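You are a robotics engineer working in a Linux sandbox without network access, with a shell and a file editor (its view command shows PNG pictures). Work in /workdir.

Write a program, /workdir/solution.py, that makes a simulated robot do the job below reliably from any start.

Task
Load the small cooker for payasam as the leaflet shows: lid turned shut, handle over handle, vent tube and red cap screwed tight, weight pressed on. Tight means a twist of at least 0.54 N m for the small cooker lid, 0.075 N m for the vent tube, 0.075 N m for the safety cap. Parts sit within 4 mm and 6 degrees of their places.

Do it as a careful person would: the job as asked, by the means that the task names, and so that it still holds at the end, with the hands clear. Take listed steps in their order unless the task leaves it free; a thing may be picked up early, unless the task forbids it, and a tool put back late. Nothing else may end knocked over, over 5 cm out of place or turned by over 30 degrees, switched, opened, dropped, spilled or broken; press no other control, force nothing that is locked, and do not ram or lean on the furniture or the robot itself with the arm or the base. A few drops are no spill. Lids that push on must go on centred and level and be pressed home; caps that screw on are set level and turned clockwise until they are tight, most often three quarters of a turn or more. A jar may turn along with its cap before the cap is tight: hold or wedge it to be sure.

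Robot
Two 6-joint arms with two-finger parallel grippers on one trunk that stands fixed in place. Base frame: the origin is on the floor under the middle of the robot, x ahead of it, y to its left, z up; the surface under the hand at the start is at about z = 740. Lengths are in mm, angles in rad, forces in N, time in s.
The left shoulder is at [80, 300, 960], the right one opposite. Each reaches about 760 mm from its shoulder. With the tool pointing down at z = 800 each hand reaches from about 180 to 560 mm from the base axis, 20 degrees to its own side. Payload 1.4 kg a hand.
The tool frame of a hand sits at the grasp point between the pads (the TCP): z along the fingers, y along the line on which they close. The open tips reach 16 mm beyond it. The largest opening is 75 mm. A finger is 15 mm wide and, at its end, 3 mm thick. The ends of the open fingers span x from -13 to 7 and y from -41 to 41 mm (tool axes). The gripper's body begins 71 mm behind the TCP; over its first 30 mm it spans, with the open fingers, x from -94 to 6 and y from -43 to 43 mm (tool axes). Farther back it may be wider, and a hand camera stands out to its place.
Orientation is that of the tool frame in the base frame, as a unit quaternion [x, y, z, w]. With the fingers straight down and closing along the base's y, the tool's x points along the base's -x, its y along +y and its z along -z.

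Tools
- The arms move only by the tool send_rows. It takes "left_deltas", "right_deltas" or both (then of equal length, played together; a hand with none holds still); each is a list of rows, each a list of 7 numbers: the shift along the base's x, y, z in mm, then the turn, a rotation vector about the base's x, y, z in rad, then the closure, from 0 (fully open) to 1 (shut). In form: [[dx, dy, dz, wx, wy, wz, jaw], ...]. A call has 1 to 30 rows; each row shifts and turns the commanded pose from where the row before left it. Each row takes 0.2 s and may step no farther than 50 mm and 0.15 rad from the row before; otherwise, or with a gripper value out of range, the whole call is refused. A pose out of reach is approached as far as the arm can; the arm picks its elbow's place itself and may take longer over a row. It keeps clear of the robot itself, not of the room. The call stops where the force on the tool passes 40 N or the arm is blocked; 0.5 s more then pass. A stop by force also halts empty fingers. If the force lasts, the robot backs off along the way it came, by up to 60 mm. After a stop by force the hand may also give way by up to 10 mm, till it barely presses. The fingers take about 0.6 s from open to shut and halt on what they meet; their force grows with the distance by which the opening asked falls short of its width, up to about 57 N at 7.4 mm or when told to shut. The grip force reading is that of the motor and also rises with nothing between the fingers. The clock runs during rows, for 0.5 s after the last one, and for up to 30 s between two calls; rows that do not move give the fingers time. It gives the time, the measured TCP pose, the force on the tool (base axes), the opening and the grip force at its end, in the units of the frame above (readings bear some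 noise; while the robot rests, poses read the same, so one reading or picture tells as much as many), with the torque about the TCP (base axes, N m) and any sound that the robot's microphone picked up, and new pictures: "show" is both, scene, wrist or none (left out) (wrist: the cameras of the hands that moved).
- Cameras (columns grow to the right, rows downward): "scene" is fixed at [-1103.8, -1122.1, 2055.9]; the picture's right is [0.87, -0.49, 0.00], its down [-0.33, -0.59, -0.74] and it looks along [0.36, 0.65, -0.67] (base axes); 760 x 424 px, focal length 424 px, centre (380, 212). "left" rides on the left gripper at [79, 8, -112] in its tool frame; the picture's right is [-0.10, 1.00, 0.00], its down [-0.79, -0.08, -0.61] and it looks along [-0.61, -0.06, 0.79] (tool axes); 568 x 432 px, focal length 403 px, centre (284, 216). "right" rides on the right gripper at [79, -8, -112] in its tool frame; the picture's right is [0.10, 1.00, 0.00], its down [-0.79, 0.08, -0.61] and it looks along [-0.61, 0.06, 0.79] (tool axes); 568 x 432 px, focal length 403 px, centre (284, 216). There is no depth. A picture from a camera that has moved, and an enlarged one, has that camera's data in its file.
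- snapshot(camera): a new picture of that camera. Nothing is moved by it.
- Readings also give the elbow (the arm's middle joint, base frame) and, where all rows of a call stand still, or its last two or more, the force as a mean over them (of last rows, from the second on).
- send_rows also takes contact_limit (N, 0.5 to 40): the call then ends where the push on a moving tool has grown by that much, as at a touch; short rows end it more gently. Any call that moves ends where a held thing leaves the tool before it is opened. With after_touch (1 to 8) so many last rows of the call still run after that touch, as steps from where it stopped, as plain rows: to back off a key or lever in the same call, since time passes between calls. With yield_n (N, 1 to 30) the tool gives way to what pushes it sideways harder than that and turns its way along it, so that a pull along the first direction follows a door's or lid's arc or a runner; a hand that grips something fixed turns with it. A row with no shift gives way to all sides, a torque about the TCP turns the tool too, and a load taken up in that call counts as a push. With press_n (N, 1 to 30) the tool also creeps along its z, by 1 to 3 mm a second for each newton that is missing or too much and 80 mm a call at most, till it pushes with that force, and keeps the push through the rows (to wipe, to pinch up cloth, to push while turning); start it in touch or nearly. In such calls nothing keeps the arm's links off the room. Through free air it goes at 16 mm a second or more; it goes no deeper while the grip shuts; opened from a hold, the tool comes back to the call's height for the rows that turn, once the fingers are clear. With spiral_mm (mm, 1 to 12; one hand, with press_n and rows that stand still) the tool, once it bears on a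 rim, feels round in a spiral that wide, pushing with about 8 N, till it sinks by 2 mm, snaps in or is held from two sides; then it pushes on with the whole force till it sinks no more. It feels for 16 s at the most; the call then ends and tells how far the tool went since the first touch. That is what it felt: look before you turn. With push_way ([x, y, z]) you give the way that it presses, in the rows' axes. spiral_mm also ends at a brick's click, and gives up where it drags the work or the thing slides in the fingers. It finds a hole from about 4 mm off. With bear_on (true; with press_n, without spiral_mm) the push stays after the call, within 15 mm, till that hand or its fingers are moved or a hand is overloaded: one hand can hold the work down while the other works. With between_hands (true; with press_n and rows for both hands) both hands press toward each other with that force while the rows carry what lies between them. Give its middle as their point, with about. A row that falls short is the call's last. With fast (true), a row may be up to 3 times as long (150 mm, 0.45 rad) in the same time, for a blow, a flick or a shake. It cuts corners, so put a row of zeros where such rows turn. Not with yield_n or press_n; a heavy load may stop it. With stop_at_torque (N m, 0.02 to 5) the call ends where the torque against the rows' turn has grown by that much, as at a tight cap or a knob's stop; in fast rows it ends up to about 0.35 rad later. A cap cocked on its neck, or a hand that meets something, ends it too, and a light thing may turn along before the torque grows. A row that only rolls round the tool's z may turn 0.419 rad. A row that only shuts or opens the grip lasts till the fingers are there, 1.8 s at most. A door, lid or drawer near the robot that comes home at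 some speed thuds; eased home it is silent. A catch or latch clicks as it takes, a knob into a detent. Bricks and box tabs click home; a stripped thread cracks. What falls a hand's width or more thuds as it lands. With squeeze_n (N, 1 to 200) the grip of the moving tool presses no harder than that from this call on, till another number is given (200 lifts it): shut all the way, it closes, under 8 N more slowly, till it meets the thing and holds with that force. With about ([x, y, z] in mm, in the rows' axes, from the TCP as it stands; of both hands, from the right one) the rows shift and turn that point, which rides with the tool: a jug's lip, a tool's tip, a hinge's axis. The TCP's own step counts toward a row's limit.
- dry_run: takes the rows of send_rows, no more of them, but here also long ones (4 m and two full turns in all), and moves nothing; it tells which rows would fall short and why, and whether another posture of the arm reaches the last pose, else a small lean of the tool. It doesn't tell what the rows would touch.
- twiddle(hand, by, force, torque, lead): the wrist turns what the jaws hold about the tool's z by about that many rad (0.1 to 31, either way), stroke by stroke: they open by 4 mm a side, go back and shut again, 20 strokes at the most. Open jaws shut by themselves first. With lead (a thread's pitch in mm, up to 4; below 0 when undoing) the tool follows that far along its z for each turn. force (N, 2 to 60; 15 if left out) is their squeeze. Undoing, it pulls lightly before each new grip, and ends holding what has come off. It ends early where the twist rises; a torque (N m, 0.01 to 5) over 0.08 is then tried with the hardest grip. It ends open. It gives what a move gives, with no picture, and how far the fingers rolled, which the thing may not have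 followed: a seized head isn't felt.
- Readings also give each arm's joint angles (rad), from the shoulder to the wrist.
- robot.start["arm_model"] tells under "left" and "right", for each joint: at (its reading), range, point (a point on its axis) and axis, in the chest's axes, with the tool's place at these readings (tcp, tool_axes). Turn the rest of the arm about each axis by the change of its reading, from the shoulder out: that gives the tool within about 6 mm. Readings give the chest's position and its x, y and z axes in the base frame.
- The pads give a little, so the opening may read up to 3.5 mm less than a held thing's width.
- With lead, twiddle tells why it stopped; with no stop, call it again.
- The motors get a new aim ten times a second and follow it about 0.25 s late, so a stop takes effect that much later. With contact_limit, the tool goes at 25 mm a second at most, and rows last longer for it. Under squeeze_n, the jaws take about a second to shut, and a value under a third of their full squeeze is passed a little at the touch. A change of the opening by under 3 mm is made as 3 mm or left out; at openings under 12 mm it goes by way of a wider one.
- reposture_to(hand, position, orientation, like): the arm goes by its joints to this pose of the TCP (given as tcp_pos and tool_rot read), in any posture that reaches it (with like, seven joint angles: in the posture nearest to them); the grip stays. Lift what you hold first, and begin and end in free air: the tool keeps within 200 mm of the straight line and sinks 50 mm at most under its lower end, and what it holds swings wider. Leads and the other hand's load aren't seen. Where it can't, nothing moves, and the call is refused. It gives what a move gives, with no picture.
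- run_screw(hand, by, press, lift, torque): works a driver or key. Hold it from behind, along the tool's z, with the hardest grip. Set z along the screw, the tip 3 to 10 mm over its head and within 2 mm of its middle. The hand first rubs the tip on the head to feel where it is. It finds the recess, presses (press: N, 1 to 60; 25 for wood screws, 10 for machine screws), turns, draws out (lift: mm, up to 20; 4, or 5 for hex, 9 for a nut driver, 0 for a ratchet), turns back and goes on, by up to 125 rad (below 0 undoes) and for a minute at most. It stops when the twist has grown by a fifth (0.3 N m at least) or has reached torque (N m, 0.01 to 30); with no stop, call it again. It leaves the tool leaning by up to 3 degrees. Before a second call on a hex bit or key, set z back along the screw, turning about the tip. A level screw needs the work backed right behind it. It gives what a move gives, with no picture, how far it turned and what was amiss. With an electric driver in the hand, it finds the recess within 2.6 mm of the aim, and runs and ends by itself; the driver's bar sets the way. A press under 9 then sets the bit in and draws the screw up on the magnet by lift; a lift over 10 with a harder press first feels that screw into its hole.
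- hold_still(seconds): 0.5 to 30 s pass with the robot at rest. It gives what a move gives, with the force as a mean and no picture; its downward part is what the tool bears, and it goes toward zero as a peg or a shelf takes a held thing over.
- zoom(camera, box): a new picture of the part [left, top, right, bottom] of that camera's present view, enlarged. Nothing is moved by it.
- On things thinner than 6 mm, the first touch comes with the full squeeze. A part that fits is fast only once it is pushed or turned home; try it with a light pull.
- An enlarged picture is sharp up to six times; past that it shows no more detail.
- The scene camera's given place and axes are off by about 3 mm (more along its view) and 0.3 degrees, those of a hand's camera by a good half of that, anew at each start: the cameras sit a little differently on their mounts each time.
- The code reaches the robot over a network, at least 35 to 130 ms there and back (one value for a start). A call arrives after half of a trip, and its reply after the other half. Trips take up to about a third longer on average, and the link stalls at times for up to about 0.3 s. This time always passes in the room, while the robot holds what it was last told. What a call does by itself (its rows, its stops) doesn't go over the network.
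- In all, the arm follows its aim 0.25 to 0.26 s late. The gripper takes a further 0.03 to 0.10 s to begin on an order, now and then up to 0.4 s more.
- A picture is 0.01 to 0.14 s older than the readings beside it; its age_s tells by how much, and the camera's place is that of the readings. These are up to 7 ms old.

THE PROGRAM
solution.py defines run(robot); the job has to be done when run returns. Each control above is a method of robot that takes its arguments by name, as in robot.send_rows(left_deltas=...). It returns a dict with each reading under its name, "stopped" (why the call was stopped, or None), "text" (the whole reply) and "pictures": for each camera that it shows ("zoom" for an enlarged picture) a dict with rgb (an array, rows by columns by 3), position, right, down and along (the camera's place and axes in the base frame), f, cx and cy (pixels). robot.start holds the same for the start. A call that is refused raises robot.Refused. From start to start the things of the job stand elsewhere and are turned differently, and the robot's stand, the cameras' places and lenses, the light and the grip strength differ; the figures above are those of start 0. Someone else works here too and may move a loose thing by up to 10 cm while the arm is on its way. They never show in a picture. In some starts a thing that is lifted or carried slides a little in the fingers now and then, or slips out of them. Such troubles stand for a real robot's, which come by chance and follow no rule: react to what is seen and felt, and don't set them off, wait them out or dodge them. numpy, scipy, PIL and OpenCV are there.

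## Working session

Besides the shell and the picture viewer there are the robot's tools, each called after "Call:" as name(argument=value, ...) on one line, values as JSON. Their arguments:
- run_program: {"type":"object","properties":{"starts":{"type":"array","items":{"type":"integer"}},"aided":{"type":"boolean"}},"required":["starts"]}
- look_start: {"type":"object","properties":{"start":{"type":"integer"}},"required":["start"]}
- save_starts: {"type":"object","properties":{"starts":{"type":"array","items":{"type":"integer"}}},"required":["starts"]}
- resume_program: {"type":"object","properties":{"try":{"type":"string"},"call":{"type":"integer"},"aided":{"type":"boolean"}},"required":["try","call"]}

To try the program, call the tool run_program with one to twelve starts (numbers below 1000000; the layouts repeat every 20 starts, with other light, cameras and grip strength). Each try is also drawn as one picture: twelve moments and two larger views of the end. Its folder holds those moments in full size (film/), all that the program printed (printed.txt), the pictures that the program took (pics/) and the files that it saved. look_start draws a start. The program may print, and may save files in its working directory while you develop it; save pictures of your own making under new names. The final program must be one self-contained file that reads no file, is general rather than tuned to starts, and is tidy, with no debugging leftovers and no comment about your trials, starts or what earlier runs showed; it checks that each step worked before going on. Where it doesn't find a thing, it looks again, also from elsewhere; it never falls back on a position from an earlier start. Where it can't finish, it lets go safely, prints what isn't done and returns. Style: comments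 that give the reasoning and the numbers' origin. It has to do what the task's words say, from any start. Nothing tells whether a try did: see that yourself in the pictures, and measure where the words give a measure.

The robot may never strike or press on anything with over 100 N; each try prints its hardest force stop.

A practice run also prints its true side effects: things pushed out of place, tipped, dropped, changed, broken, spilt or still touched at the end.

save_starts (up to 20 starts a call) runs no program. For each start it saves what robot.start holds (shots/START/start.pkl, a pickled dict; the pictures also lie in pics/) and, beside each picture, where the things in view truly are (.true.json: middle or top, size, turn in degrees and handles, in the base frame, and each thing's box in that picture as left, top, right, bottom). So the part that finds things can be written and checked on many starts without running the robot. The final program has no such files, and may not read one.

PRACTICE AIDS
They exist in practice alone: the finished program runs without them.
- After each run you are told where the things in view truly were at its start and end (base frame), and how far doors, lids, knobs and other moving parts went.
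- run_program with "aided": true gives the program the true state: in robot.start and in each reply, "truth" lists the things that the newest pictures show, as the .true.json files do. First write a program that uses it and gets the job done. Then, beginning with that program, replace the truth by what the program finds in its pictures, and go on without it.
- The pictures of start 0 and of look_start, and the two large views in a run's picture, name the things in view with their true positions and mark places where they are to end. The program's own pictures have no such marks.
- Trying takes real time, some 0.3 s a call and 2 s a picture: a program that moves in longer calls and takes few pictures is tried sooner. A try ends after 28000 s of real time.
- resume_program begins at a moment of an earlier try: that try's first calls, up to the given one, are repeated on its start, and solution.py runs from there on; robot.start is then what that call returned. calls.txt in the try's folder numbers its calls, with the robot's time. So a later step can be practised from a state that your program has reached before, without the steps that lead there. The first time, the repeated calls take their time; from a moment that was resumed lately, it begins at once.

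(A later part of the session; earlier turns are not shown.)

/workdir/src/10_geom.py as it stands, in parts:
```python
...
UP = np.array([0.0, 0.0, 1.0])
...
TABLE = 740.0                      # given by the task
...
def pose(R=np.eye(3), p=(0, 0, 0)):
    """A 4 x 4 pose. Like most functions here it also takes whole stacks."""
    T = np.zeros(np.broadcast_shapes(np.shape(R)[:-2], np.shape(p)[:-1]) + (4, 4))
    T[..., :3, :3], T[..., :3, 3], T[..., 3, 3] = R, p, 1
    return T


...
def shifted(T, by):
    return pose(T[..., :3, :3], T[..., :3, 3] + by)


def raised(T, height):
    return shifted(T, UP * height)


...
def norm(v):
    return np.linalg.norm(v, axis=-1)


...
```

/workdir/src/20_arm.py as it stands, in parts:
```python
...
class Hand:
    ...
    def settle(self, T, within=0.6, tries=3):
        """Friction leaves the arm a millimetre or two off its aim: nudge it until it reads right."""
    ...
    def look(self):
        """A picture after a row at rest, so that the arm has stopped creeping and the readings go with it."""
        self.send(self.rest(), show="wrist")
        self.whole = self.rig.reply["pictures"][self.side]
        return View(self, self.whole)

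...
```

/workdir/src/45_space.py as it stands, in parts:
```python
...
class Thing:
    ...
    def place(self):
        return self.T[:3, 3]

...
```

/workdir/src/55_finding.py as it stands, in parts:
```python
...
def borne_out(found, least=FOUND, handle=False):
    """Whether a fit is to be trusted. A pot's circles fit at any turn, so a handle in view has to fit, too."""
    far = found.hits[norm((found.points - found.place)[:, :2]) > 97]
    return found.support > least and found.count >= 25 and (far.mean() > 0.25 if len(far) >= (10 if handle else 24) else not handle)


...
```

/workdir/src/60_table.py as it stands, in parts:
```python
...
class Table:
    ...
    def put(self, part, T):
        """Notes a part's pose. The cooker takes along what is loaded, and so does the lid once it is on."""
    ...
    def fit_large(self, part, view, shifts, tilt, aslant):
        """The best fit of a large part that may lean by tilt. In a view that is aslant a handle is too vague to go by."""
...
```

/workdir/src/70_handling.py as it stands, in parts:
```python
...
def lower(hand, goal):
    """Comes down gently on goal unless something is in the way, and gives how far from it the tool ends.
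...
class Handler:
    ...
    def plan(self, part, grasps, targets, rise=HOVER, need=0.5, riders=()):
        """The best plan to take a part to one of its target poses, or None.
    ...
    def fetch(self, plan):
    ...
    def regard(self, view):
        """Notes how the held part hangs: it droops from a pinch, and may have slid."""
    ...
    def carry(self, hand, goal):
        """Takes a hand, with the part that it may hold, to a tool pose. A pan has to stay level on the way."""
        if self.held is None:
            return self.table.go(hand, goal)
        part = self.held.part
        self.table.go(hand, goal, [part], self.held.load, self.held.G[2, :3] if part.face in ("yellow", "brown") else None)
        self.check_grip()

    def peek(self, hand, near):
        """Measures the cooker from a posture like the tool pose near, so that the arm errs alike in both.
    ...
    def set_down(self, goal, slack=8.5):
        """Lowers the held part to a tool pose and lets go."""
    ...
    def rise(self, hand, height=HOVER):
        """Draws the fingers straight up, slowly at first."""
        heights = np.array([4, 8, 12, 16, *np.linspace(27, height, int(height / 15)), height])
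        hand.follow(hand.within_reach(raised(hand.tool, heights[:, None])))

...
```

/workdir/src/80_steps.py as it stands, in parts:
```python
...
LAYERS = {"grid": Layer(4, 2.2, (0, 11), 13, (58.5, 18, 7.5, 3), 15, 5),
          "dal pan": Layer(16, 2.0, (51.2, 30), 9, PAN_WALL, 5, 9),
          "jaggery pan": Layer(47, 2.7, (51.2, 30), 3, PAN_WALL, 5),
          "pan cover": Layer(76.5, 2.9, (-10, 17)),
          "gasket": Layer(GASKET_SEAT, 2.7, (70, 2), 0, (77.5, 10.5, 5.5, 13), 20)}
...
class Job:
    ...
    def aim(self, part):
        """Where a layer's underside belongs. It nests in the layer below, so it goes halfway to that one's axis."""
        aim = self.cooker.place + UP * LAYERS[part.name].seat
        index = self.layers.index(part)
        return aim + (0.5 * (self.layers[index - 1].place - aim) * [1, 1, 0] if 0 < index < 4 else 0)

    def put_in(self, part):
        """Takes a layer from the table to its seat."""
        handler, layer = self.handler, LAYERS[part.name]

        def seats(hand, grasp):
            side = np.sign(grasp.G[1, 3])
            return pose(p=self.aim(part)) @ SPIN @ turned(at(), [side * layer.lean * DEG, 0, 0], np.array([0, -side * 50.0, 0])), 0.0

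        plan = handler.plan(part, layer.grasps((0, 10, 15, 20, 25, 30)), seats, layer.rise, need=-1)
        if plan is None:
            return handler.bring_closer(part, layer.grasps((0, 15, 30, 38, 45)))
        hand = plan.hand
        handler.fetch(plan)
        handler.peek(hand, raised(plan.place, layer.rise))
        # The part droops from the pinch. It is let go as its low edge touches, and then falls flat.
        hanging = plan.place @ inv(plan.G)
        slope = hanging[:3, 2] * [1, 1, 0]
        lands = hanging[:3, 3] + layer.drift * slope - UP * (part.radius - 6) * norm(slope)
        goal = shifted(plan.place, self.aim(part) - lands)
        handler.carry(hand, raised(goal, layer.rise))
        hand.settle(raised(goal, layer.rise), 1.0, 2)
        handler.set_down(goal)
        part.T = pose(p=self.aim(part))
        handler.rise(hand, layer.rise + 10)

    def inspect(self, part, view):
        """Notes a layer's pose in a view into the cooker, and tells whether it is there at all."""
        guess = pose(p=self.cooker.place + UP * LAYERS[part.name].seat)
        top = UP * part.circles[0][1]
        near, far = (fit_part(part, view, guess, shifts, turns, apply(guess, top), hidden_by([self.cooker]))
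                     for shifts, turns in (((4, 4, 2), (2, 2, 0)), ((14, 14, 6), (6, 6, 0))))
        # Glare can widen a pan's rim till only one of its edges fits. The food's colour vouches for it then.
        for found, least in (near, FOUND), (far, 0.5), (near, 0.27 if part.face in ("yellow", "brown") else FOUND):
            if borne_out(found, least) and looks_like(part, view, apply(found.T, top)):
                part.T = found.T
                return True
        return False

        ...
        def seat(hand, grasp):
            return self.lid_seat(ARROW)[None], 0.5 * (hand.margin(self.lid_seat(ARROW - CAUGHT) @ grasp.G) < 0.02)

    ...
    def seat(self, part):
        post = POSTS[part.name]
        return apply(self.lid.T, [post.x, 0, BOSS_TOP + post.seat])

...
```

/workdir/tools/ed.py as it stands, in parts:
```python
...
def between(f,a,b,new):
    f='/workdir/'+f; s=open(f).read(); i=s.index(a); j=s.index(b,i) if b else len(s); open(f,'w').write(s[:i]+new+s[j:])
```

```bash
cd /workdir && cat /tmp/b.py; echo ------; cat /tmp/c.py; echo -----; cat src/55_finding.py | sed -n 1,110p; cat src/50_parts.py
```

```text
import sys; sys.path.insert(0,'/workdir/tools')
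from replay import *
D=pickle.load(open('/tmp/land.pkl','rb'))
def mkview(px,f,c,tool,mount,free):
    v=View.__new__(View); v.pixels,v.f,v.centre,v.tool=px,f,c,tool; v.camera=tool@mount; v.eye=v.camera[:3,3]; v.free=free.astype(np.float32); return v
rng=np.random.default_rng(1)
for name in ('jaggery pan','pan cover'):
  E=[]
  for run,i,px,f,c,q,op,tool,mount,side,tr,free in D[name]:
    v=mkview(px,f,c,tool,mount,free); C=PARTS['cooker']; P=PARTS[name]
    TC=tpose(tr['small cooker']); t=tr[TN[name]]; TP=pose(p=np.array(t['centre'])-UP*t['size'][2]/2)
    C.T=shifted(TC,[2.5,0,0]); P.T=shifted(TP,[2.5,0,0])
    fc=fit_part(C,v,C.T,(3,3,3),(0,0,0),C.middle,hidden_by([P]),without_handle(C.shape))
    C.T=fc.T; P.T=shifted(TP,fc.place-TC[:3,3]+[*rng.normal(0,1,2),0])
    fp=fit_part(P,v,P.T,(2,2,2),(3,3,0),P.middle,hidden_by([C]))
    mid=apply(fp.T,UP*t['size'][2]/2)
    B=np.array([unit(tool[:3,0]*[1,1,0]),unit(np.cross(UP,tool[:3,0])),UP])
    e=B@((mid-fc.place)-(np.array(t['centre'])-TC[:3,3])); E.append(e)
    if name=='jaggery pan': print(run[4:],f's{fc.support:.2f} n{fc.count}',(B@(fc.place-TC[:3,3])).round(1),f'| s{fp.support:.2f} n{fp.count} tilt{angle_between(fp.T[:3,2],UP)/DEG:.1f}/{t["tilt"]}',e.round(1))
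  print(name,np.mean(E,0),np.std(E,0))
------
import sys; sys.path.insert(0,'/workdir/tools')
from replay import *
D=pickle.load(open('/tmp/insp.pkl','rb'))
def mkview(px,f,c,tool,mount,free):
    v=View.__new__(View); v.pixels,v.f,v.centre,v.tool=px,f,c,tool; v.camera=tool@mount; v.eye=v.camera[:3,3]; v.free=free.astype(np.float32); return v
name='jaggery pan'; ims=[]
for run,i,px,f,c,tool,mount,tr,free in D[name]:
    v=mkview(px,f,c,tool,mount,free); C=PARTS['cooker']; P=PARTS[name]
    TC=tpose(tr['small cooker']); t=tr[TN[name]]
    C.T=shifted(TC,[2,0,0]); fc=fit_part(C,v,C.T,(4,4,3),(0,0,0),C.middle,None,without_handle(C.shape)); C.T=fc.T
    g=pose(p=fc.place+UP*47); o=[]
    for sh,tu in (((4,4,2),(2,2,0)),((4,4,1),(5,5,0))):
        fp=fit_part(P,v,g,sh,tu,apply(g,UP*36),hidden_by([C])); o.append(f's{fp.support:.2f} t{angle_between(fp.T[:3,2],UP)/DEG:.1f} z{apply(fp.T,UP*36)[2]-g[2,3]-36:.1f}')
    print(run[4:].replace('start',''),i,f'a{angle_between(v.eye-fc.place-UP*83,UP)/DEG:.0f} T{t["tilt"]}',*o)
    if t['tilt']>2 or len(ims)<2:
        uv=v.project(fc.place+UP*83).astype(int); ims.append(cv2.resize(px[max(0,uv[1]-90):uv[1]+90,max(0,uv[0]-90):uv[0]+90],(360,360),interpolation=cv2.INTER_CUBIC))
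sheet(ims[:12],4,'a',0.9)
-----


# ---------------------------------------------------------------- finding things from above

CELL = 2.0
MAP = np.stack(np.meshgrid(np.arange(120, 900, CELL), np.arange(-860, 640, CELL), 0, indexing="ij"), -1)[:, :, 0]
SPIN = pose(Rz(np.arange(0, 360, 10) * DEG))
# The share of its edges that a fit needs to count as found. Shapes laid on the wrong thing stay under 0.35.
FOUND = 0.4


def borne_out(found, least=FOUND, handle=False):
    """Whether a fit is to be trusted. A pot's circles fit at any turn, so a handle in view has to fit, too."""
    far = found.hits[norm((found.points - found.place)[:, :2]) > 97]
    return found.support > least and found.count >= 25 and (far.mean() > 0.25 if len(far) >= (10 if handle else 24) else not handle)


def peaks(score, count, apart):
    """Places on the map of the highest local maxima, with their scores."""
    size = int(apart / CELL) | 1
    i, j = np.nonzero((score == cv2.dilate(score, np.ones((size, size)))) & (score > 0))
    return [(MAP[i[k], j[k]], score[i[k], j[k]]) for k in np.argsort(-score[i, j])[:count]]


def circle_score(views, radii, z):
    """For each place on the map, how well level circles round it at the height z lie on edges."""
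    along, seen = np.zeros(MAP.shape[:2] + (2,), np.float32), np.zeros(MAP.shape[:2], np.float32)
    for view in views:
        uv = view.project(MAP + UP * z)
        free = cv2.erode(sample(view.free, uv), np.ones((3, 3))) * (norm(MAP + UP * z - view.eye) < 650)
        root = np.sqrt(sample(blurred(view.rgb, 1.0), uv) + 4)
        gx, gy = cv2.Scharr(root, -1, 0, 1) / 32, cv2.Scharr(root, -1, 1, 0) / 32
        xx, yy, xy = (gx * gx).sum(2), (gy * gy).sum(2), (gx * gy).sum(2)
        along += np.dstack([xx - yy, 2 * xy]) * (free / (xx + yy + 0.6))[..., None]
        seen += free
    span = np.arange(-100, 101, CELL)
    x, y = np.meshgrid(span, span, indexing="ij")
    band = sum(np.exp(-((np.hypot(x, y) - radius) / 2) ** 2) for radius in radii)
    band, twice = band / band.sum(), 2 * np.arctan2(y, x)
    total = cv2.filter2D(along[..., 0], -1, band * np.cos(twice)) + cv2.filter2D(along[..., 1], -1, band * np.sin(twice))
    return total / (cv2.filter2D(seen, -1, band) + 0.3)


def face_of(view, centre):
    """What a round thing's face looks like: "yellow", "brown", "holed", "plain" or None."""
    points = centre + np.concatenate([ring(radius, 0, 2.0)[:, 0] for radius in range(20, 47, 3)])
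    uv = view.project(points[view.sees(points)])
    if len(uv) < 100:
        return None
    red, green, blue = np.median(sample(view.rgb, uv), 0) + 1
    if blue < 0.65 * red:  # green lies 0.7 of the way from blue to red in dal, 0.35 in jaggery
        return "yellow" if green - blue > 0.53 * (red - blue) else "brown"
    if green > 1.25 * red:
        return None
    # The grid's holes make the brightness vary by 0.3 or more; plain steel stays under 0.15.
    grey, scale = view.rgb.sum(2), view.pixels_per_mm(centre)
    detail = sample(blurred(grey, 1.2 * scale), uv) / (sample(blurred(grey, 4 * scale), uv) + 10)
    return "holed" if np.ptp(np.percentile(detail, (10, 90))) > 0.2 else "plain"


def looks_like(part, view, top):
    """Whether the face under the middle of a rim is the part's. The grid is told by its holes when it is fitted."""
    return part.face in (None, "holed") or face_of(view, top - UP * 6) == part.face


def is_red(view, found):
    """Whether the inside of a fitted shape is as red as only the cap is."""
    return found.count > 0 and np.median(sample(view.greenness(), view.project((found.points + found.points.mean(0)) / 2))) < -0.4


def best_of(edges, poses, views, blur_mm, measure=View.agreement):
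    """The one of the poses at which the edges lie best on those in the views, and its score."""
    points, tangents = apply(poses, edges[:, 0]), edges[:, 1] @ poses[:, :3, :3].swapaxes(1, 2)
    score = sum(measure(view, points, tangents, blur_mm).mean(1) for view in views)
    return poses[score.argmax()], score.max()


def fit_holes(view, guess, shifts, turns, about, hidden):
    """Fits the grid by its holes, as fit would by edges. They show as dark spots, while its rims are faint."""
    grey, scale = view.rgb.sum(2), view.pixels_per_mm(guess[:3, 3])
    dark = view.free * (1 - blurred(grey, 1.7 * scale) / (blurred(grey, 4 * scale) + 10))
    spotted = (dark == cv2.dilate(dark, np.ones((int(6 * scale) | 1,) * 2))) & (dark > 0.06)
    nearness = np.exp(-(cv2.distanceTransform((~spotted).astype(np.uint8), cv2.DIST_L2, 3).clip(0, 500) / (2.5 * scale)) ** 2)
    spots = cKDTree(np.vstack([np.argwhere(spotted)[:, ::-1], [-1e4, -1e4]]))
    spread = np.array([*shifts, turns[0] * DEG, turns[1] * DEG, 25 * DEG])

    def placed(x):
        """The pose for six numbers, each in units of its spread."""
        x = x * spread
        R = Rx(x[..., 3]) @ Ry(x[..., 4])
        return pose(R, about + x[..., :3] - R @ about) @ guess @ pose(Rz(x[..., 5]))

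    def misses(x):
        uv = view.project(apply(placed(x), HOLES))
        return (spots.data[spots.query(uv)[1]] - uv).clip(-5 * scale, 5 * scale) / max(1.0, 0.7 * scale)

    trials, fits = np.random.default_rng(0).standard_normal((30000, 6)), []
    score = sample(nearness, view.project(apply(placed(trials), HOLES))).sum(1)
    for x in trials[np.argsort(-score)[:6]]:
        for tolerance in (2.0, 0.7):
            x = least_squares(lambda x: np.append(misses(x), 0.4 * x[:5]), x, loss="cauchy", f_scale=tolerance, max_nfev=15).x
        points = apply(placed(x), HOLES)
        seen = view.sees(points) & ~(hidden(view, points) if hidden else np.zeros(len(points), bool))
        # A hole counts as much as two points of an edge. How the round grid is turned is of no use to the caller.
        fits.append(Fit(placed(x * [1, 1, 1, 1, 1, 0]), points[seen].repeat(2, 0), (norm(misses(x)[seen]) < 1.3).repeat(2)))
    return max(fits, key=lambda found: found.count)


def fit_part(part, view, guess, shifts, turns, about, hidden=None, shape=None):
    """Fits a part, or another shape that it has in this view."""


# ---------------------------------------------------------------- the parts
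# All sizes were measured in calibrated pictures of the parts. Handles point along a part's own x.

COOKER_BORE, COOKER_RIM, GASKET_SEAT = 75.0, 122.0, 116.0
LID_EDGE, STUD_TOP, BOSS_TOP, OUTER_STUD = 17.7, 50.0, 41.0, -52.0
ARROW = 30 * DEG  # the lid's arrow lies this far clockwise of its handle


def handle_outline(eye, root, bottom, top, rounding=3.5):
    """The outline of a handle: a waisted bar with rounded corners."""
    x = np.arange(root + 4, 180, 3.0)
    half = np.interp(x, (root, 130, 180), (15.0, 11.0, 13.0))
    sides = []
    for s in (1, -1):
        outward = unit(s * np.array([0, eye[2] - top, s * 12 - eye[1]]))
        height = top - rounding if outward[2] > 0 else bottom + rounding
        points = np.stack([x, s * (half - rounding), np.full(len(x), height)], 1) + rounding * outward
        sides.append(np.stack([points, unit(np.gradient(points, axis=0))], 1))
    return np.concatenate(sides)


def without_handle(shape):
    def body(eye):
        edges = shape(eye)
        return edges[norm(edges[:, 0, :2]) < 94]
    return body


def lugs_shape(eye):
    """What shows of the cooker round the gasket: six lugs and the handle."""
    lugs = ring(89, COOKER_RIM, 2.5)
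    return np.concatenate([lugs[np.abs(bearing(lugs[:, 0]) / DEG % 60 - 30) < 8.5], handle_outline(eye, 78, 85, 100)])


def cooker_shape(eye):
    flange = ring(86.5, COOKER_RIM, 4.0)
    return np.concatenate([ring(COOKER_BORE, COOKER_RIM, 4.0), flange[np.abs(bearing(flange[:, 0]) / DEG % 60 - 30) > 11.5], lugs_shape(eye)])


def lid_shape(eye):
    arrow = apply(pose(Rz(-ARROW)), [[92.4, 0, 17.7], [81, 6.9, 20.8], [81, -6.9, 20.8], [92.4, 0, 17.7]])
    return np.concatenate([ring(93.2, LID_EDGE, 4.0), handle_outline(eye, 94, 3, 17), polyline(arrow, 1.5),
                           *(ring(10.4, BOSS_TOP, 2.0, (x, 0)) for x in (0, OUTER_STUD))])


def rims(*circles):
    """The shape made of circles (radius, z, side) round the axis.

    With side 0 a circle shows all round; with 1 only where its outside faces the eye, with -1 where its inside does.
    """
    rings = [ring(radius, z, 3.0) for radius, z, _ in circles]
    edges, sides = np.concatenate(rings), np.repeat([side for *_, side in circles], [len(points) for points in rings])
    outward = unit(edges[:, 0] * [1, 1, 0])
    return lambda eye: edges[sides * (unit(eye - edges[:, 0]) * outward).sum(1) >= 0]


HOLES = np.concatenate([radius * heading(np.arange(count) * 2 * np.pi / count) + UP * 12 for radius, count in ((12, 6), (27, 12), (42, 18))])


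def lathe(profile, creases):
    """The shape of a solid turned part: the outline of its profile (radius, z) and the circles at its creases."""
    radii, heights = np.array(profile, float).T
    sharp = [ring(radius, z, 1.2) for radius, z in creases]
    faces = np.diff([(0, heights[0]), *profile, (0, heights[-1])], axis=0)
    soft = [(ring(*corner, 1.2), faces[k:k + 2]) for k, corner in enumerate(profile) if corner not in creases]
    circles = np.concatenate([circle for circle, _ in soft])
    normals = np.concatenate([unit(circle[:, :1] * [1, 1, 0]) * pair[:, 1:] - UP * pair[:, :1] for circle, pair in soft])
    z = np.arange(heights[0] + 0.4, heights[-1], 0.8)
    r = np.interp(z, heights, radii)
    slope = (np.interp(z + 0.01, heights, radii) - r) / 0.01

    def shape(eye):
        # A soft corner shows only where one of its two faces is turned away.
        edges = [*sharp, circles[(normals * (eye - circles[:, :1])).sum(2).prod(1) < 0]]
        # The outline runs where the surface's normal is square to the line of sight.
        cosine = (r + slope * (eye[2] - z)) / max(norm(eye[:2]), 1e-6)
        on = np.abs(cosine) < 0.98
        for s in (1, -1):
            out = heading(bearing(eye) + s * np.arccos(cosine[on]))
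            edges.append(np.stack([out * r[on, None] + UP * z[on, None], unit(out * slope[on, None] + UP)], 1))
        edges = np.concatenate(edges)
        ray = edges[:, :1] + unit(eye - edges[:, :1]) * np.geomspace(0.6, 40, 24)[:, None]
        inside = norm(ray[..., :2]) < np.interp(ray[..., 2], heights, radii, -1, -1) - 0.15
        return edges[~inside.any(1)]
    return shape


STUD = lathe([(10.4, -2), (10.4, 0), (3.9, 0.01), (3.9, 7), (2.95, 9)], [(10.4, 0), (3.9, 0.01), (2.95, 9)])


class Part(Thing):
    """A thing of the job.

    circles are the rims (radius, z) by which a large part is told from above, and lies the tilts (degrees)
    at which a small one can rest on its side. Lying steel mirrors the table along its flanks, and may then
    look a seventh thinner than it is: slim is its shape in that case.
    """

    def __init__(self, name, solids, shape, circles=(), face=None, lies=(90,), slim=None):
        super().__init__(name, solids)
        self.shape, self.circles, self.face, self.lies, self.slim = shape, circles, face, lies, slim
        self.height, self.radius = self.corners[:, 2].max(), solids[0].outer
        self.small, self.handled = not circles, self.corners[:, 0].max() > 100

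    @property
    def middle(self):
        return apply(self.T, UP * (self.height / 2 if self.small else self.circles[0][1]))

    @property
    def body(self):
        """The part without its handles."""
        return Thing(self.name, [solid for solid in self.solids if isinstance(solid, Ring)], self.T)


def make_parts():
    def pan(name, face):
        return Part(name, [Ring(52, 54.5, 5, 36), Ring(0, 54, 0, 24)], rims((53.7, 36, 0), (51.2, 36, 0), (54.2, 5, 1)),
                    [(53.7, 36), (51.2, 36)], face)

    def stud(x):
        return [Ring(0, 10, 0, BOSS_TOP, x), Ring(0, 4, 0, STUD_TOP, x)]

    def vent(k):
        return lathe([(10 * k, 0), (10 * k, 13), (7 * k, 15), (7 * k, 18), (4 * k, 18.9), (4 * k, 30.4), (2.75, 32)],
                     [(10 * k, 0), (5, 0), (10 * k, 13), (7 * k, 15), (7 * k, 18), (2.75, 32), (1.3, 32)])

    def weight(k):
        return lathe([(12.45 * k, 0), (12.45 * k, 19.4), (11.1 * k, 20.95), (6.3, 21), (11.35, 25.9), (11.35, 32), (10.8, 34), (8.8, 34.9)],
                     [(12.45 * k, 0), (11.1 * k, 20.95)])

    return (
        Part("cooker", [Ring(COOKER_BORE, 89, 118, COOKER_RIM), Ring(COOKER_BORE, 78, 0, COOKER_RIM), Ring(0, 78, 0, 4),
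                        Box((78, 190), (-15, 15), (85, 100)), Box((-105, -78), (-25, 25), (85, 102))],
             cooker_shape, [(COOKER_BORE, COOKER_RIM), (87, COOKER_RIM)]),
        Part("grid", [Ring(57, 60, 9, 18), Ring(0, 60, 9, 12), Ring(0, 52, 0, 9)],
             rims((60, 18, 0), (57, 18, 0), (60, 9, 1), (57, 12, -1)), [(60, 18), (57, 18)], "holed"),
        pan("dal pan", "yellow"),
        pan("jaggery pan", "brown"),
        Part("pan cover", [Ring(0, 56, 0, 10), Ring(0, 30, 0, 12), Ring(0, 10, 12, 26)],
             rims((56.3, 9, 0), (9.9, 23.6, 0)), [(56.3, 9)], face="plain"),
        Part("gasket", [Ring(70, 85, 5, 10.5), Ring(70, 73, 0, 5)],
             rims((85, 10.5, -1), (85, 6, 1), (70, 10.5, 1), (70.2, 0, -1)), [(85, 10.5), (70, 10.5)]),
        Part("lid", [Ring(0, 93, 0, 18), Ring(0, 75, 0, 28), Ring(0, 45, 0, 36), *stud(0), *stud(OUTER_STUD),
                     Box((93, 190), (-15, 15), (3, 17))], lid_shape, [(93, LID_EDGE)], "plain"),
        Part("vent tube", [Ring(0, 10, 0, 13), Ring(0, 7, 13, 18), Ring(0, 4, 18, 32)], vent(1), lies=(90, 109), slim=vent(0.86)),
        Part("red cap", [Ring(0, 10, 0, 15)], lathe([(10, 0), (10, 12.5), (9, 15)], [(10, 0), (9, 15)]), face="red"),
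        Part("weight", [Ring(0, 12.5, 0, 21), Ring(0, 11.4, 21, 35)], weight(1), slim=weight(0.86)))
```

```bash
cd /workdir && python3 /tmp/c.py | awk '{print}' | sort -k3,3 | tail -50; python3 /tmp/b.py | tail -22
```

```text
123 168 a10 T0 s0.70 t1.0 z0.6 s0.68 t2.2 z-0.1
69 298 a21 T0 s0.46 t1.0 z-2.7 s0.39 t3.5 z0.4
50 453 a3 T4 s0.40 t0.2 z1.8 s0.35 t1.5 z0.5
50 463 a30 T4 s0.74 t2.1 z1.9 s0.69 t2.2 z1.1
50 477 a30 T3 s0.73 t3.1 z2.0 s0.74 t2.9 z1.1
50 491 a30 T3 s0.75 t2.1 z1.8 s0.73 t2.1 z1.2
50 506 a30 T3 s0.76 t1.9 z2.0 s0.71 t2.4 z1.1
114 178 a36 T0 s0.90 t0.9 z0.4 s0.89 t1.0 z0.0
54 211 a36 T0 s0.91 t0.7 z0.3 s0.90 t0.6 z0.3
64 269 a4 T0 s0.88 t0.1 z1.7 s0.87 t1.6 z1.0
84 327 a4 T0 s0.84 t0.2 z1.4 s0.75 t1.5 z0.7
137 205 a5 T4 s0.70 t1.0 z3.1 s0.61 t3.4 z1.9
137 224 a5 T4 s0.69 t0.9 z3.0 s0.63 t7.3 z-0.4
137 237 a5 T4 s0.71 t0.9 z3.2 s0.62 t7.3 z-0.4
138 183 a5 T0 s0.71 t0.3 z0.9 s0.68 t1.4 z-0.1
67 306 a5 T3 s0.52 t0.4 z1.8 s0.43 t2.2 z0.6
81 259 a5 T5 s0.73 t1.1 z2.2 s0.67 t3.0 z1.4
81 273 a5 T5 s0.73 t1.0 z3.0 s0.61 t8.1 z0.3
81 288 a5 T5 s0.75 t1.1 z3.0 s0.64 t8.4 z0.4
87 228 a5 T0 s0.58 t0.1 z0.6 s0.63 t2.7 z-0.0
56 207 a8 T4 s0.58 t1.1 z2.8 s0.50 t3.5 z1.3
71 221 a8 T0 s0.80 t0.7 z1.3 s0.77 t2.9 z0.2
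72 278 a8 T0 s0.49 t2.6 z0.2 s0.40 t3.1 z0.2
100 212 a9 T0 s0.81 t0.6 z1.3 s0.79 t2.2 z0.4
110 244 a9 T3 s0.65 t1.4 z2.8 s0.62 t4.6 z1.4
113 248 a9 T0 s0.52 t0.6 z2.3 s0.53 t3.5 z-0.1
115 254 a9 T0 s0.83 t0.8 z1.6 s0.83 t2.4 z0.7
126 262 a9 T0 s0.55 t0.5 z0.5 s0.58 t2.9 z-0.3
126 276 a9 T0 s0.58 t1.1 z-0.0 s0.63 t2.7 z-0.5
128 225 a9 T0 s0.60 t0.7 z0.8 s0.58 t2.7 z0.0
130 292 a9 T0 s0.48 t0.5 z2.4 s0.40 t3.0 z0.5
130 307 a9 T0 s0.33 t0.8 z-0.0 s0.44 t3.7 z0.2
136 184 a9 T0 s0.45 t0.6 z3.3 s0.44 t4.5 z0.1
139 223 a9 T5 s0.70 t1.7 z3.1 s0.68 t4.8 z1.2
139 238 a9 T5 s0.65 t1.8 z2.9 s0.68 t4.7 z1.2
50 311 a9 T4 s0.66 t1.4 z2.2 s0.62 t4.2 z1.0
53 353 a9 T0 s0.95 t0.7 z1.8 s0.91 t2.2 z0.9
53 369 a9 T0 s0.93 t0.3 z1.9 s0.87 t1.9 z0.9
56 192 a9 T4 s0.57 t1.0 z2.8 s0.49 t4.4 z1.2
62 225 a9 T0 s0.77 t0.4 z1.5 s0.73 t1.9 z0.4
65 202 a9 T0 s0.73 t0.2 z0.9 s0.68 t1.6 z0.1
68 303 a9 T0 s0.58 t0.3 z1.8 s0.61 t3.6 z0.2
start62 s0.39 n30 [-1.3  5.1 -0.5] | s0.58 n38 tilt0.9/2 [-0.2  0.   0.7]
start65 s0.33 n25 [ 0.6  1.2 -2.1] | s0.53 n33 tilt1.6/2 [0.6 0.7 0.5]
start69 s0.49 n30 [-4.4 -2.7 -1.7] | s0.52 n31 tilt0.6/1 [-0.5 -0.8  0.8]
start71 s0.55 n41 [-2.5 -5.5  0.2] | s0.81 n68 tilt2.4/3 [-0.2  0.3 -0. ]
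start72 s0.53 n37 [-4.4 -1.3 -1.9] | s0.62 n44 tilt1.9/3 [ 0.1 -0.2  0.5]
start81 s0.43 n33 [-5.   2.5 -1.8] | s0.93 n66 tilt3.1/3 [-0.  -0.9  0.9]
start84 s0.52 n38 [-3.1 -3.7  0.5] | s0.88 n63 tilt1.6/1 [ 0.8 -1.4 -0.4]
start87 s0.45 n35 [ 0.2  3.  -1.7] | s0.55 n39 tilt2.2/3 [-2.1  0.8  0.6]
start123 s0.38 n29 [0.3 2.2 0.1] | s0.65 n43 tilt1.8/2 [-0.   0.4  0.3]
start126 s0.35 n26 [-4.7  4.6 -0.6] | s0.77 n50 tilt1.1/1 [ 0.5 -0.6  0.6]
start128 s0.42 n33 [-1.3  3.5 -1. ] | s0.81 n56 tilt2.5/3 [-0.3  0.5  0.8]
start130 s0.43 n29 [-3.   4.3 -1.3] | s0.55 n36 tilt1.7/2 [-1.3  1.3 -0.1]
start136 s0.48 n33 [0.7 2.  0.1] | s0.60 n41 tilt2.1/3 [ 0.3 -0.3  0.9]
start137 s0.47 n37 [-7.2  6.1 -0.9] | s0.95 n60 tilt0.6/0 [ 0.7 -1.   1.4]
start138 s0.45 n30 [-2.6  2.4 -0.1] | s0.91 n59 tilt2.8/3 [-0.8  0.6  0.4]
start139 s0.48 n30 [-4.7 -4.1 -1.8] | s0.69 n42 tilt1.8/3 [-1.6 -0.6 -0.2]
jaggery pan [-0.25 -0.09  0.48] [0.82 0.74 0.44]
pan cover [-0.45 -0.06 -0.67] [0.5  0.47 0.35]
```

```bash
cd /workdir && ls runs | awk -F_ '$1>=44' | tr '\n' ' ' | head -c 1500; echo; time python3 tools/audit.py $(ls runs | awk -F_ '$1>=47') 2>&1 | cut -c1-170
```

```text
044_start47 045_start47 046_start50 046_start53 046_start54 046_start56 046_start61 046_start64 046_start67 046_start68 047_start54 048_start54 049_start54 050_start62 050_start65 050_start69 050_start71 050_start72 050_start81 050_start84 050_start87 051_start100 051_start103 051_start106 051_start108 051_start110 051_start113 051_start114 051_start115 051_start116 051_start117 051_start118 051_start119 052_start123 052_start126 052_start128 052_start130 052_start136 052_start137 052_start138 052_start139 
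Traceback (most recent call last):
  File "/workdir/tools/audit.py", line 5, in <module>
    st,log,ex=pickle.load(open(f'/workdir/runs/{run}/log.pkl','rb')); cur={}; last={}; tray={}
                          ~~~~^^^^^^^^^^^^^^^^^^^^^^^^^^^^^^^^^^^^^
FileNotFoundError: [Errno 2] No such file or directory: '/workdir/runs/047_start54/log.pkl'
real	0m0.447s
user	0m0.581s
sys	0m0.049s
```

```bash
cd /workdir && time python3 tools/audit.py $(ls runs | awk -F_ '$1>=46' | while read r; do [ -f runs/$r/log.pkl ] && echo $r; done) 2>&1 | cut -c1-170
```

```text
50 grid1.3/753 dal1.0/774 jagg2.5/807t3 pan2.5/832t3 gask1.9/861 lid1.2/877y-2 vent1.3/909 red2.2/901 weig1.3/929
53 grid1.2/753 dal2.1/774 jagg0.7/805 pan0.3/829 gask0.3/861 lid0.8/877y0 vent0.3/909 red0.8/901 weig0.3/929
54 grid2.5/753 dal0.5/774 jagg1.8/805 pan2.5/829 gask1.8/861 lid0.5/877y-18 vent0.5/909 red15.2/901 weig305.7/757t90
56 grid1.6/753 dal1.8/774 jagg3.2/807t4 pan0.7/831t4 gask1.6/861 lid0.1/877y-1 vent1.0/909 red1.4/901 weig1.0/929
61 grid203.0/9t180 dal238.4/762 jagg310.4/762 pan161.5/758t1 gask489.3/749 lid426.6/769y126 vent411.7/754t90 red276.6/751 weig404.2/756t90
64 grid0.9/753 dal1.5/774 jagg1.5/805 pan1.8/829 gask1.6/861 lid426.9/769y132 vent465.0/750t90 red279.2/751 weig343.8/757t90
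67 grid2.7/753 dal0.7/774 jagg2.6/806t1 pan2.6/830t1 gask0.7/861 lid0.5/877y0 vent0.4/909 red0.7/901 weig450.9/757t90
68 grid1.4/753 dal1.4/774 jagg1.4/805 pan1.4/829 gask1.4/861 lid1.1/877y1 vent1.0/909 red0.9/901 weig1.0/929
54 grid1.5/753 dal1.1/774 jagg1.8/805 pan1.8/829 gask1.8/861 lid0.8/877y-2 vent0.5/909 red1.8/901 weig0.5/929
62 grid0.2/753 dal0.7/774 jagg0.4/805 pan1.1/829 gask0.4/861 lid0.9/877y0 vent0.7/909 red0.4/901 weig0.7/929
65 grid1.8/753 dal1.4/774 jagg2.8/805 pan3.7/829 gask0.6/861 lid0.5/877y-1 vent0.9/909 red1.0/901 weig0.9/929
69 grid1.5/753 dal1.6/774 jagg0.5/805 pan0.9/829 gask1.7/861 lid421.9/769y126 vent443.5/750t90 red285.6/747 weig354.2/757t90
71 grid0.7/753 dal0.9/774 jagg1.5/805 pan2.1/829 gask0.7/861 lid0.3/877y0 vent0.6/909 red1.0/901 weig0.6/929
72 grid1.2/753 dal2.1/774 jagg2.2/805 pan1.2/829 gask1.9/861 lid1.0/877y0 vent0.6/909 red0.9/901 weig0.6/929
81 grid1.8/753 dal0.5/774 jagg3.5/807t5 pan1.8/832t5 gask0.5/861 lid0.3/877y0 vent0.5/909 red0.5/901 weig0.5/929
84 grid2.9/753 dal1.5/774 jagg1.6/805 pan0.7/829 gask0.7/861 lid0.5/877y0 vent0.8/909 red0.8/901 weig0.8/929
87 grid2.8/753 dal1.3/774 jagg1.6/805 pan1.0/829 gask0.8/861 lid0.5/877y0 vent1.0/909 red1.0/901 weig1.0/929
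100 grid2.0/753 dal2.0/774 jagg1.1/805 pan1.1/829 gask0.4/861 lid0.2/877y0 vent0.6/909 red0.7/901 weig0.6/929
110 grid2.4/753 dal1.2/774 jagg2.4/807t3 pan1.6/832t3 gask1.1/861 lid99.0/847t54y37 vent297.2/750t90 red402.8/751 weig294.3/757t90
113 grid0.9/753 dal1.1/774 jagg2.1/805 pan2.4/829 gask2.4/861 lid1.1/877y-1 vent0.2/909 red0.7/901 weig0.2/929
114 grid2.2/753 dal2.2/774 jagg1.2/805 pan2.2/829 gask1.2/861 lid0.4/877y-1 vent0.8/909 red0.1/901 weig0.8/929
115 grid2.6/753 dal1.3/774 jagg2.5/805 pan2.5/829 gask2.6/861 lid1.2/877y-1 vent0.3/909 red0.8/901 weig0.3/929
123 grid0.2/753 dal1.2/774 jagg2.0/805 pan2.6/829 gask1.8/861 lid1.2/877y0 vent0.8/909 red0.6/901 weig0.8/929
126 grid2.3/753 dal3.0/774 jagg3.0/805 pan3.2/829 gask0.6/861 lid0.3/877y-1 vent0.4/909 red1.1/901 weig0.4/929 tray16@681
128 grid2.6/753 dal0.4/774 jagg1.1/805 pan1.0/829 gask0.4/861 lid0.2/877y0 vent0.6/909 red0.6/901 weig0.6/929
130 grid1.7/753 dal1.6/774 jagg1.4/805 pan1.0/829 gask0.6/861 lid0.9/877y1 vent0.6/909 red1.3/901 weig0.6/929
136 grid2.6/753 dal2.6/774 jagg4.0/805 pan2.6/829 gask0.3/861 lid1.1/877y-1 vent1.2/909 red1.8/901 weig1.2/929
137 grid1.3/753 dal1.3/774 jagg2.8/807t4 pan1.2/831t4 gask1.2/861 lid0.8/877y0 vent0.4/909 red0.6/901 weig0.4/929
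138 grid2.5/753 dal1.8/774 jagg1.8/805 pan1.8/829 gask1.1/861 lid0.7/877y-1 vent0.5/909 red1.4/901 weig0.5/929
139 grid0.7/753 dal2.8/774 jagg1.4/807t5 pan1.4/832t5 gask1.4/861 lid1.1/877y0 vent0.4/909 red0.9/901 weig0.4/929
real	0m22.125s
user	0m7.094s
sys	0m2.360s
```

```bash
cd /workdir && cat tools/ed.py && python3 - <<'EOF'
import sys; sys.path.insert(0,'tools')
from ed import *
f='src/80_steps.py'
between(f,'''        hand = plan.hand
        handler.fetch(plan)
        handler.peek(hand, raised(plan.place, layer.rise))
''','''    def inspect(self, part, view):''','''        hand = plan.hand
        handler.fetch(plan)
        handler.peek(hand, raised(plan.place, layer.rise))
        handler.carry(hand, raised(self.landing(plan), layer.rise))
        hand.settle(raised(self.landing(plan), layer.rise), 1.0, 2)
        if part is not self.gasket:
            # With the fingers 22 mm inside the pot, a third of its rim shows. The arm errs there as it will at the seat.
            lower(hand, raised(self.landing(plan), max(12, TABLE + 100 - plan.place[2, 3])))
            view = hand.look()
            handler.regard(view)
            found = self.table.fit_large(self.cooker, view, (3, 3, 3), 0, True)
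            if borne_out(found, 0.3):
                self.table.put(self.cooker, shifted(self.cooker.T, (found.place - self.cooker.place) * [1, 1, 0]))
        handler.set_down(self.landing(plan))
        part.T = pose(p=self.aim(part))
        handler.rise(hand, layer.rise + 10)

    def landing(self, plan):
        """The tool pose at which to let go of a layer. It droops from the pinch, touches with its low edge, and falls flat."""
        part, hanging = plan.part, plan.place @ inv(plan.G)
        slope = hanging[:3, 2] * [1, 1, 0]
        lands = hanging[:3, 3] + LAYERS[part.name].drift * slope - UP * (part.radius - 6) * norm(slope)
        return shifted(plan.place, self.aim(part) - lands)

''')
EOF
sed -n 100,150p src/80_steps.py; grep -n "def hidden_by" -A22 src/*.py | cut -d- -f3- | head -40; grep -n "def fit_part" -A30 src/55_finding.py
```

```text
def sub(f,a,b):
    f='/workdir/'+f; s=open(f).read(); assert s.count(a)==1,(f,a,s.count(a)); open(f,'w').write(s.replace(a,b))
def between(f,a,b,new):
    f='/workdir/'+f; s=open(f).read(); i=s.index(a); j=s.index(b,i) if b else len(s); open(f,'w').write(s[:i]+new+s[j:])

            plan = handler.plan(cooker, handle_grasps((115, 140, 165), 102 if self.lid in table.loaded else 92), ends, riders=table.loaded)
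            if plan is None:
                raise Trouble("no hand can take the cooker's handle")
            end = plan.place @ inv(plan.grasp.G)
            handler.reach_for(plan)
            start = pose(Rz(cooker.yaw), cooker.place)
            stopped = plan.hand.follow(line(start, end, 8.0, 0.04) @ inv(start) @ plan.hand.tool)
            table.put(cooker, plan.hand.tool @ inv(plan.pick) @ start)
            table.put(cooker, pose(Rz(cooker.yaw), [*cooker.place[:2], TABLE]))
            plan.hand.open_to(plan.grasp.opening)
            handler.rise(plan.hand)
            if stopped:
                raise Trouble("the cooker would not slide")
        raise Trouble("the cooker does not come to a good place")

    # ------------------------------------------------------------ grid, pans, cover and gasket

    def aim(self, part):
        """Where a layer's underside belongs. It nests in the layer below, so it goes halfway to that one's axis."""
        aim = self.cooker.place + UP * LAYERS[part.name].seat
        index = self.layers.index(part)
        return aim + (0.5 * (self.layers[index - 1].place - aim) * [1, 1, 0] if 0 < index < 4 else 0)

    def put_in(self, part):
        """Takes a layer from the table to its seat."""
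        handler, layer = self.handler, LAYERS[part.name]

        def seats(hand, grasp):
            side = np.sign(grasp.G[1, 3])
            return pose(p=self.aim(part)) @ SPIN @ turned(at(), [side * layer.lean * DEG, 0, 0], np.array([0, -side * 50.0, 0])), 0.0

        plan = handler.plan(part, layer.grasps((0, 10, 15, 20, 25, 30)), seats, layer.rise, need=-1)
        if plan is None:
            return handler.bring_closer(part, layer.grasps((0, 15, 30, 38, 45)))
        hand = plan.hand
        handler.fetch(plan)
        handler.peek(hand, raised(plan.place, layer.rise))
        handler.carry(hand, raised(self.landing(plan), layer.rise))
        hand.settle(raised(self.landing(plan), layer.rise), 1.0, 2)
        if part is not self.gasket:
            # With the fingers 22 mm inside the pot, a third of its rim shows. The arm errs there as it will at the seat.
            lower(hand, raised(self.landing(plan), max(12, TABLE + 100 - plan.place[2, 3])))
            view = hand.look()
            handler.regard(view)
            found = self.table.fit_large(self.cooker, view, (3, 3, 3), 0, True)
            if borne_out(found, 0.3):
                self.table.put(self.cooker, shifted(self.cooker.T, (found.place - self.cooker.place) * [1, 1, 0]))
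        handler.set_down(self.landing(plan))
        part.T = pose(p=self.aim(part))
        handler.rise(hand, layer.rise + 10)
src/45_space.py:112:def hidden_by(things):
    """A test of which points of a shape lie behind the things."""
    def hidden(view, points):
        sight, blocked = unit(view.eye - points), np.zeros(len(points), bool)
        for thing in things:
            # Each line of sight is tried over the stretch where it is at the thing's height.
            heights = apply(thing.T, thing.corners)[:, 2]
            low, high = (np.maximum((z - points[:, 2]) / np.maximum(sight[:, 2], 0.1), 4) for z in (heights.min(), heights.max()))
            ray = points + sight * np.linspace(low, high, 60)[..., None]
            blocked |= distance(thing.solids, thing.T, ray).min(0) < 0.5
        return blocked
    return hidden


def merit(hand, ways, things, need, ample=10.0, **grip):
    """How good each of the ways (a stack of pose sequences) is: 1 for ample room and reach, -inf if it fails."""
    margin = hand.margin(ways).min(-1)
    room = np.full(margin.shape, -np.inf)
    reached = margin > 0.04
    if reached.any():
        room[reached] = clearance(hand, ways[reached], things, **grip).min(-1)
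    good = 0.4 * np.minimum(margin / 0.25, 1) + 0.6 * np.minimum((room - need) / (ample - need), 1)
    return np.where(room >= need, good, -np.inf)
109:def fit_part(part, view, guess, shifts, turns, about, hidden=None, shape=None):
110-    """Fits a part, or another shape that it has in this view."""
111-    if part.face == "holed":
112-        return fit_holes(view, guess, shifts, turns, about, hidden)
113-    shapes = [shape or part.shape] + ([part.slim] if part.slim and guess[2, 2] < 0.5 else [])
114-    return max((fit(shape, [view], guess, shifts, turns, about, hidden, 0.25 if part.small else 0.5) for shape in shapes),
115-               key=lambda found: found.support)
116-
117-
118-def fit_turned(shape, view, guess, shifts, turns, about, hidden=None):
119-    """Fits a shape with a handle. Its circles fit at any turn, so the turn is then sought on its own."""
120-    found = fit(shape, [view], guess, shifts, turns, about, hidden)
121-    T, _ = best_of(shape(apply(inv(found.T), view.eye)), found.T @ pose(Rz(np.arange(-45, 46) * DEG)), [view], 1.0)
122-    if norm(gap(T, found.T)[1]) < 1.5 * DEG:
123-        return found
124-    return max(found, fit(shape, [view], T, (1.5, 1.5, 2), np.minimum(turns, 1), about, hidden), key=lambda found: found.support)
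125-
126-
127-def find_large(part, views, bottom, askew, hidden):
128-    """A rough fit of a round part whose underside is at about the height bottom, or None."""
129-    z = bottom + part.circles[0][1]
130-    for place, score in peaks(circle_score(views, [radius for radius, _ in part.circles], z), 8, 40):
131-        T = pose(p=place + UP * bottom)
132-        if part.handled:
133-            T, _ = best_of(part.shape(UP * 300), T @ pose(Rz(np.arange(0, 360, 1.5) * DEG)), views, 2.0)
134-        outline = apply(T, part.shape(UP * 300)[:, 0])
135-        view = max(views, key=lambda v: (v.sees(outline) & ~hidden(v, outline)).mean() - norm(v.eye - T[:3, 3]) / 1000)
136-        if score > 0.08 - 0.04 * askew and looks_like(part, view, place + UP * z):
137-            found = fit_part(part, view, T, *(((6, 6, 10), (9, 9, 3)) if askew else ((3, 3, 4), (0.3, 0.3, 1.5))), place + UP * z)
138-            if borne_out(found, 0.5 if askew else 0.3, part.handled and found.support < 0.55):
139-                return found
```

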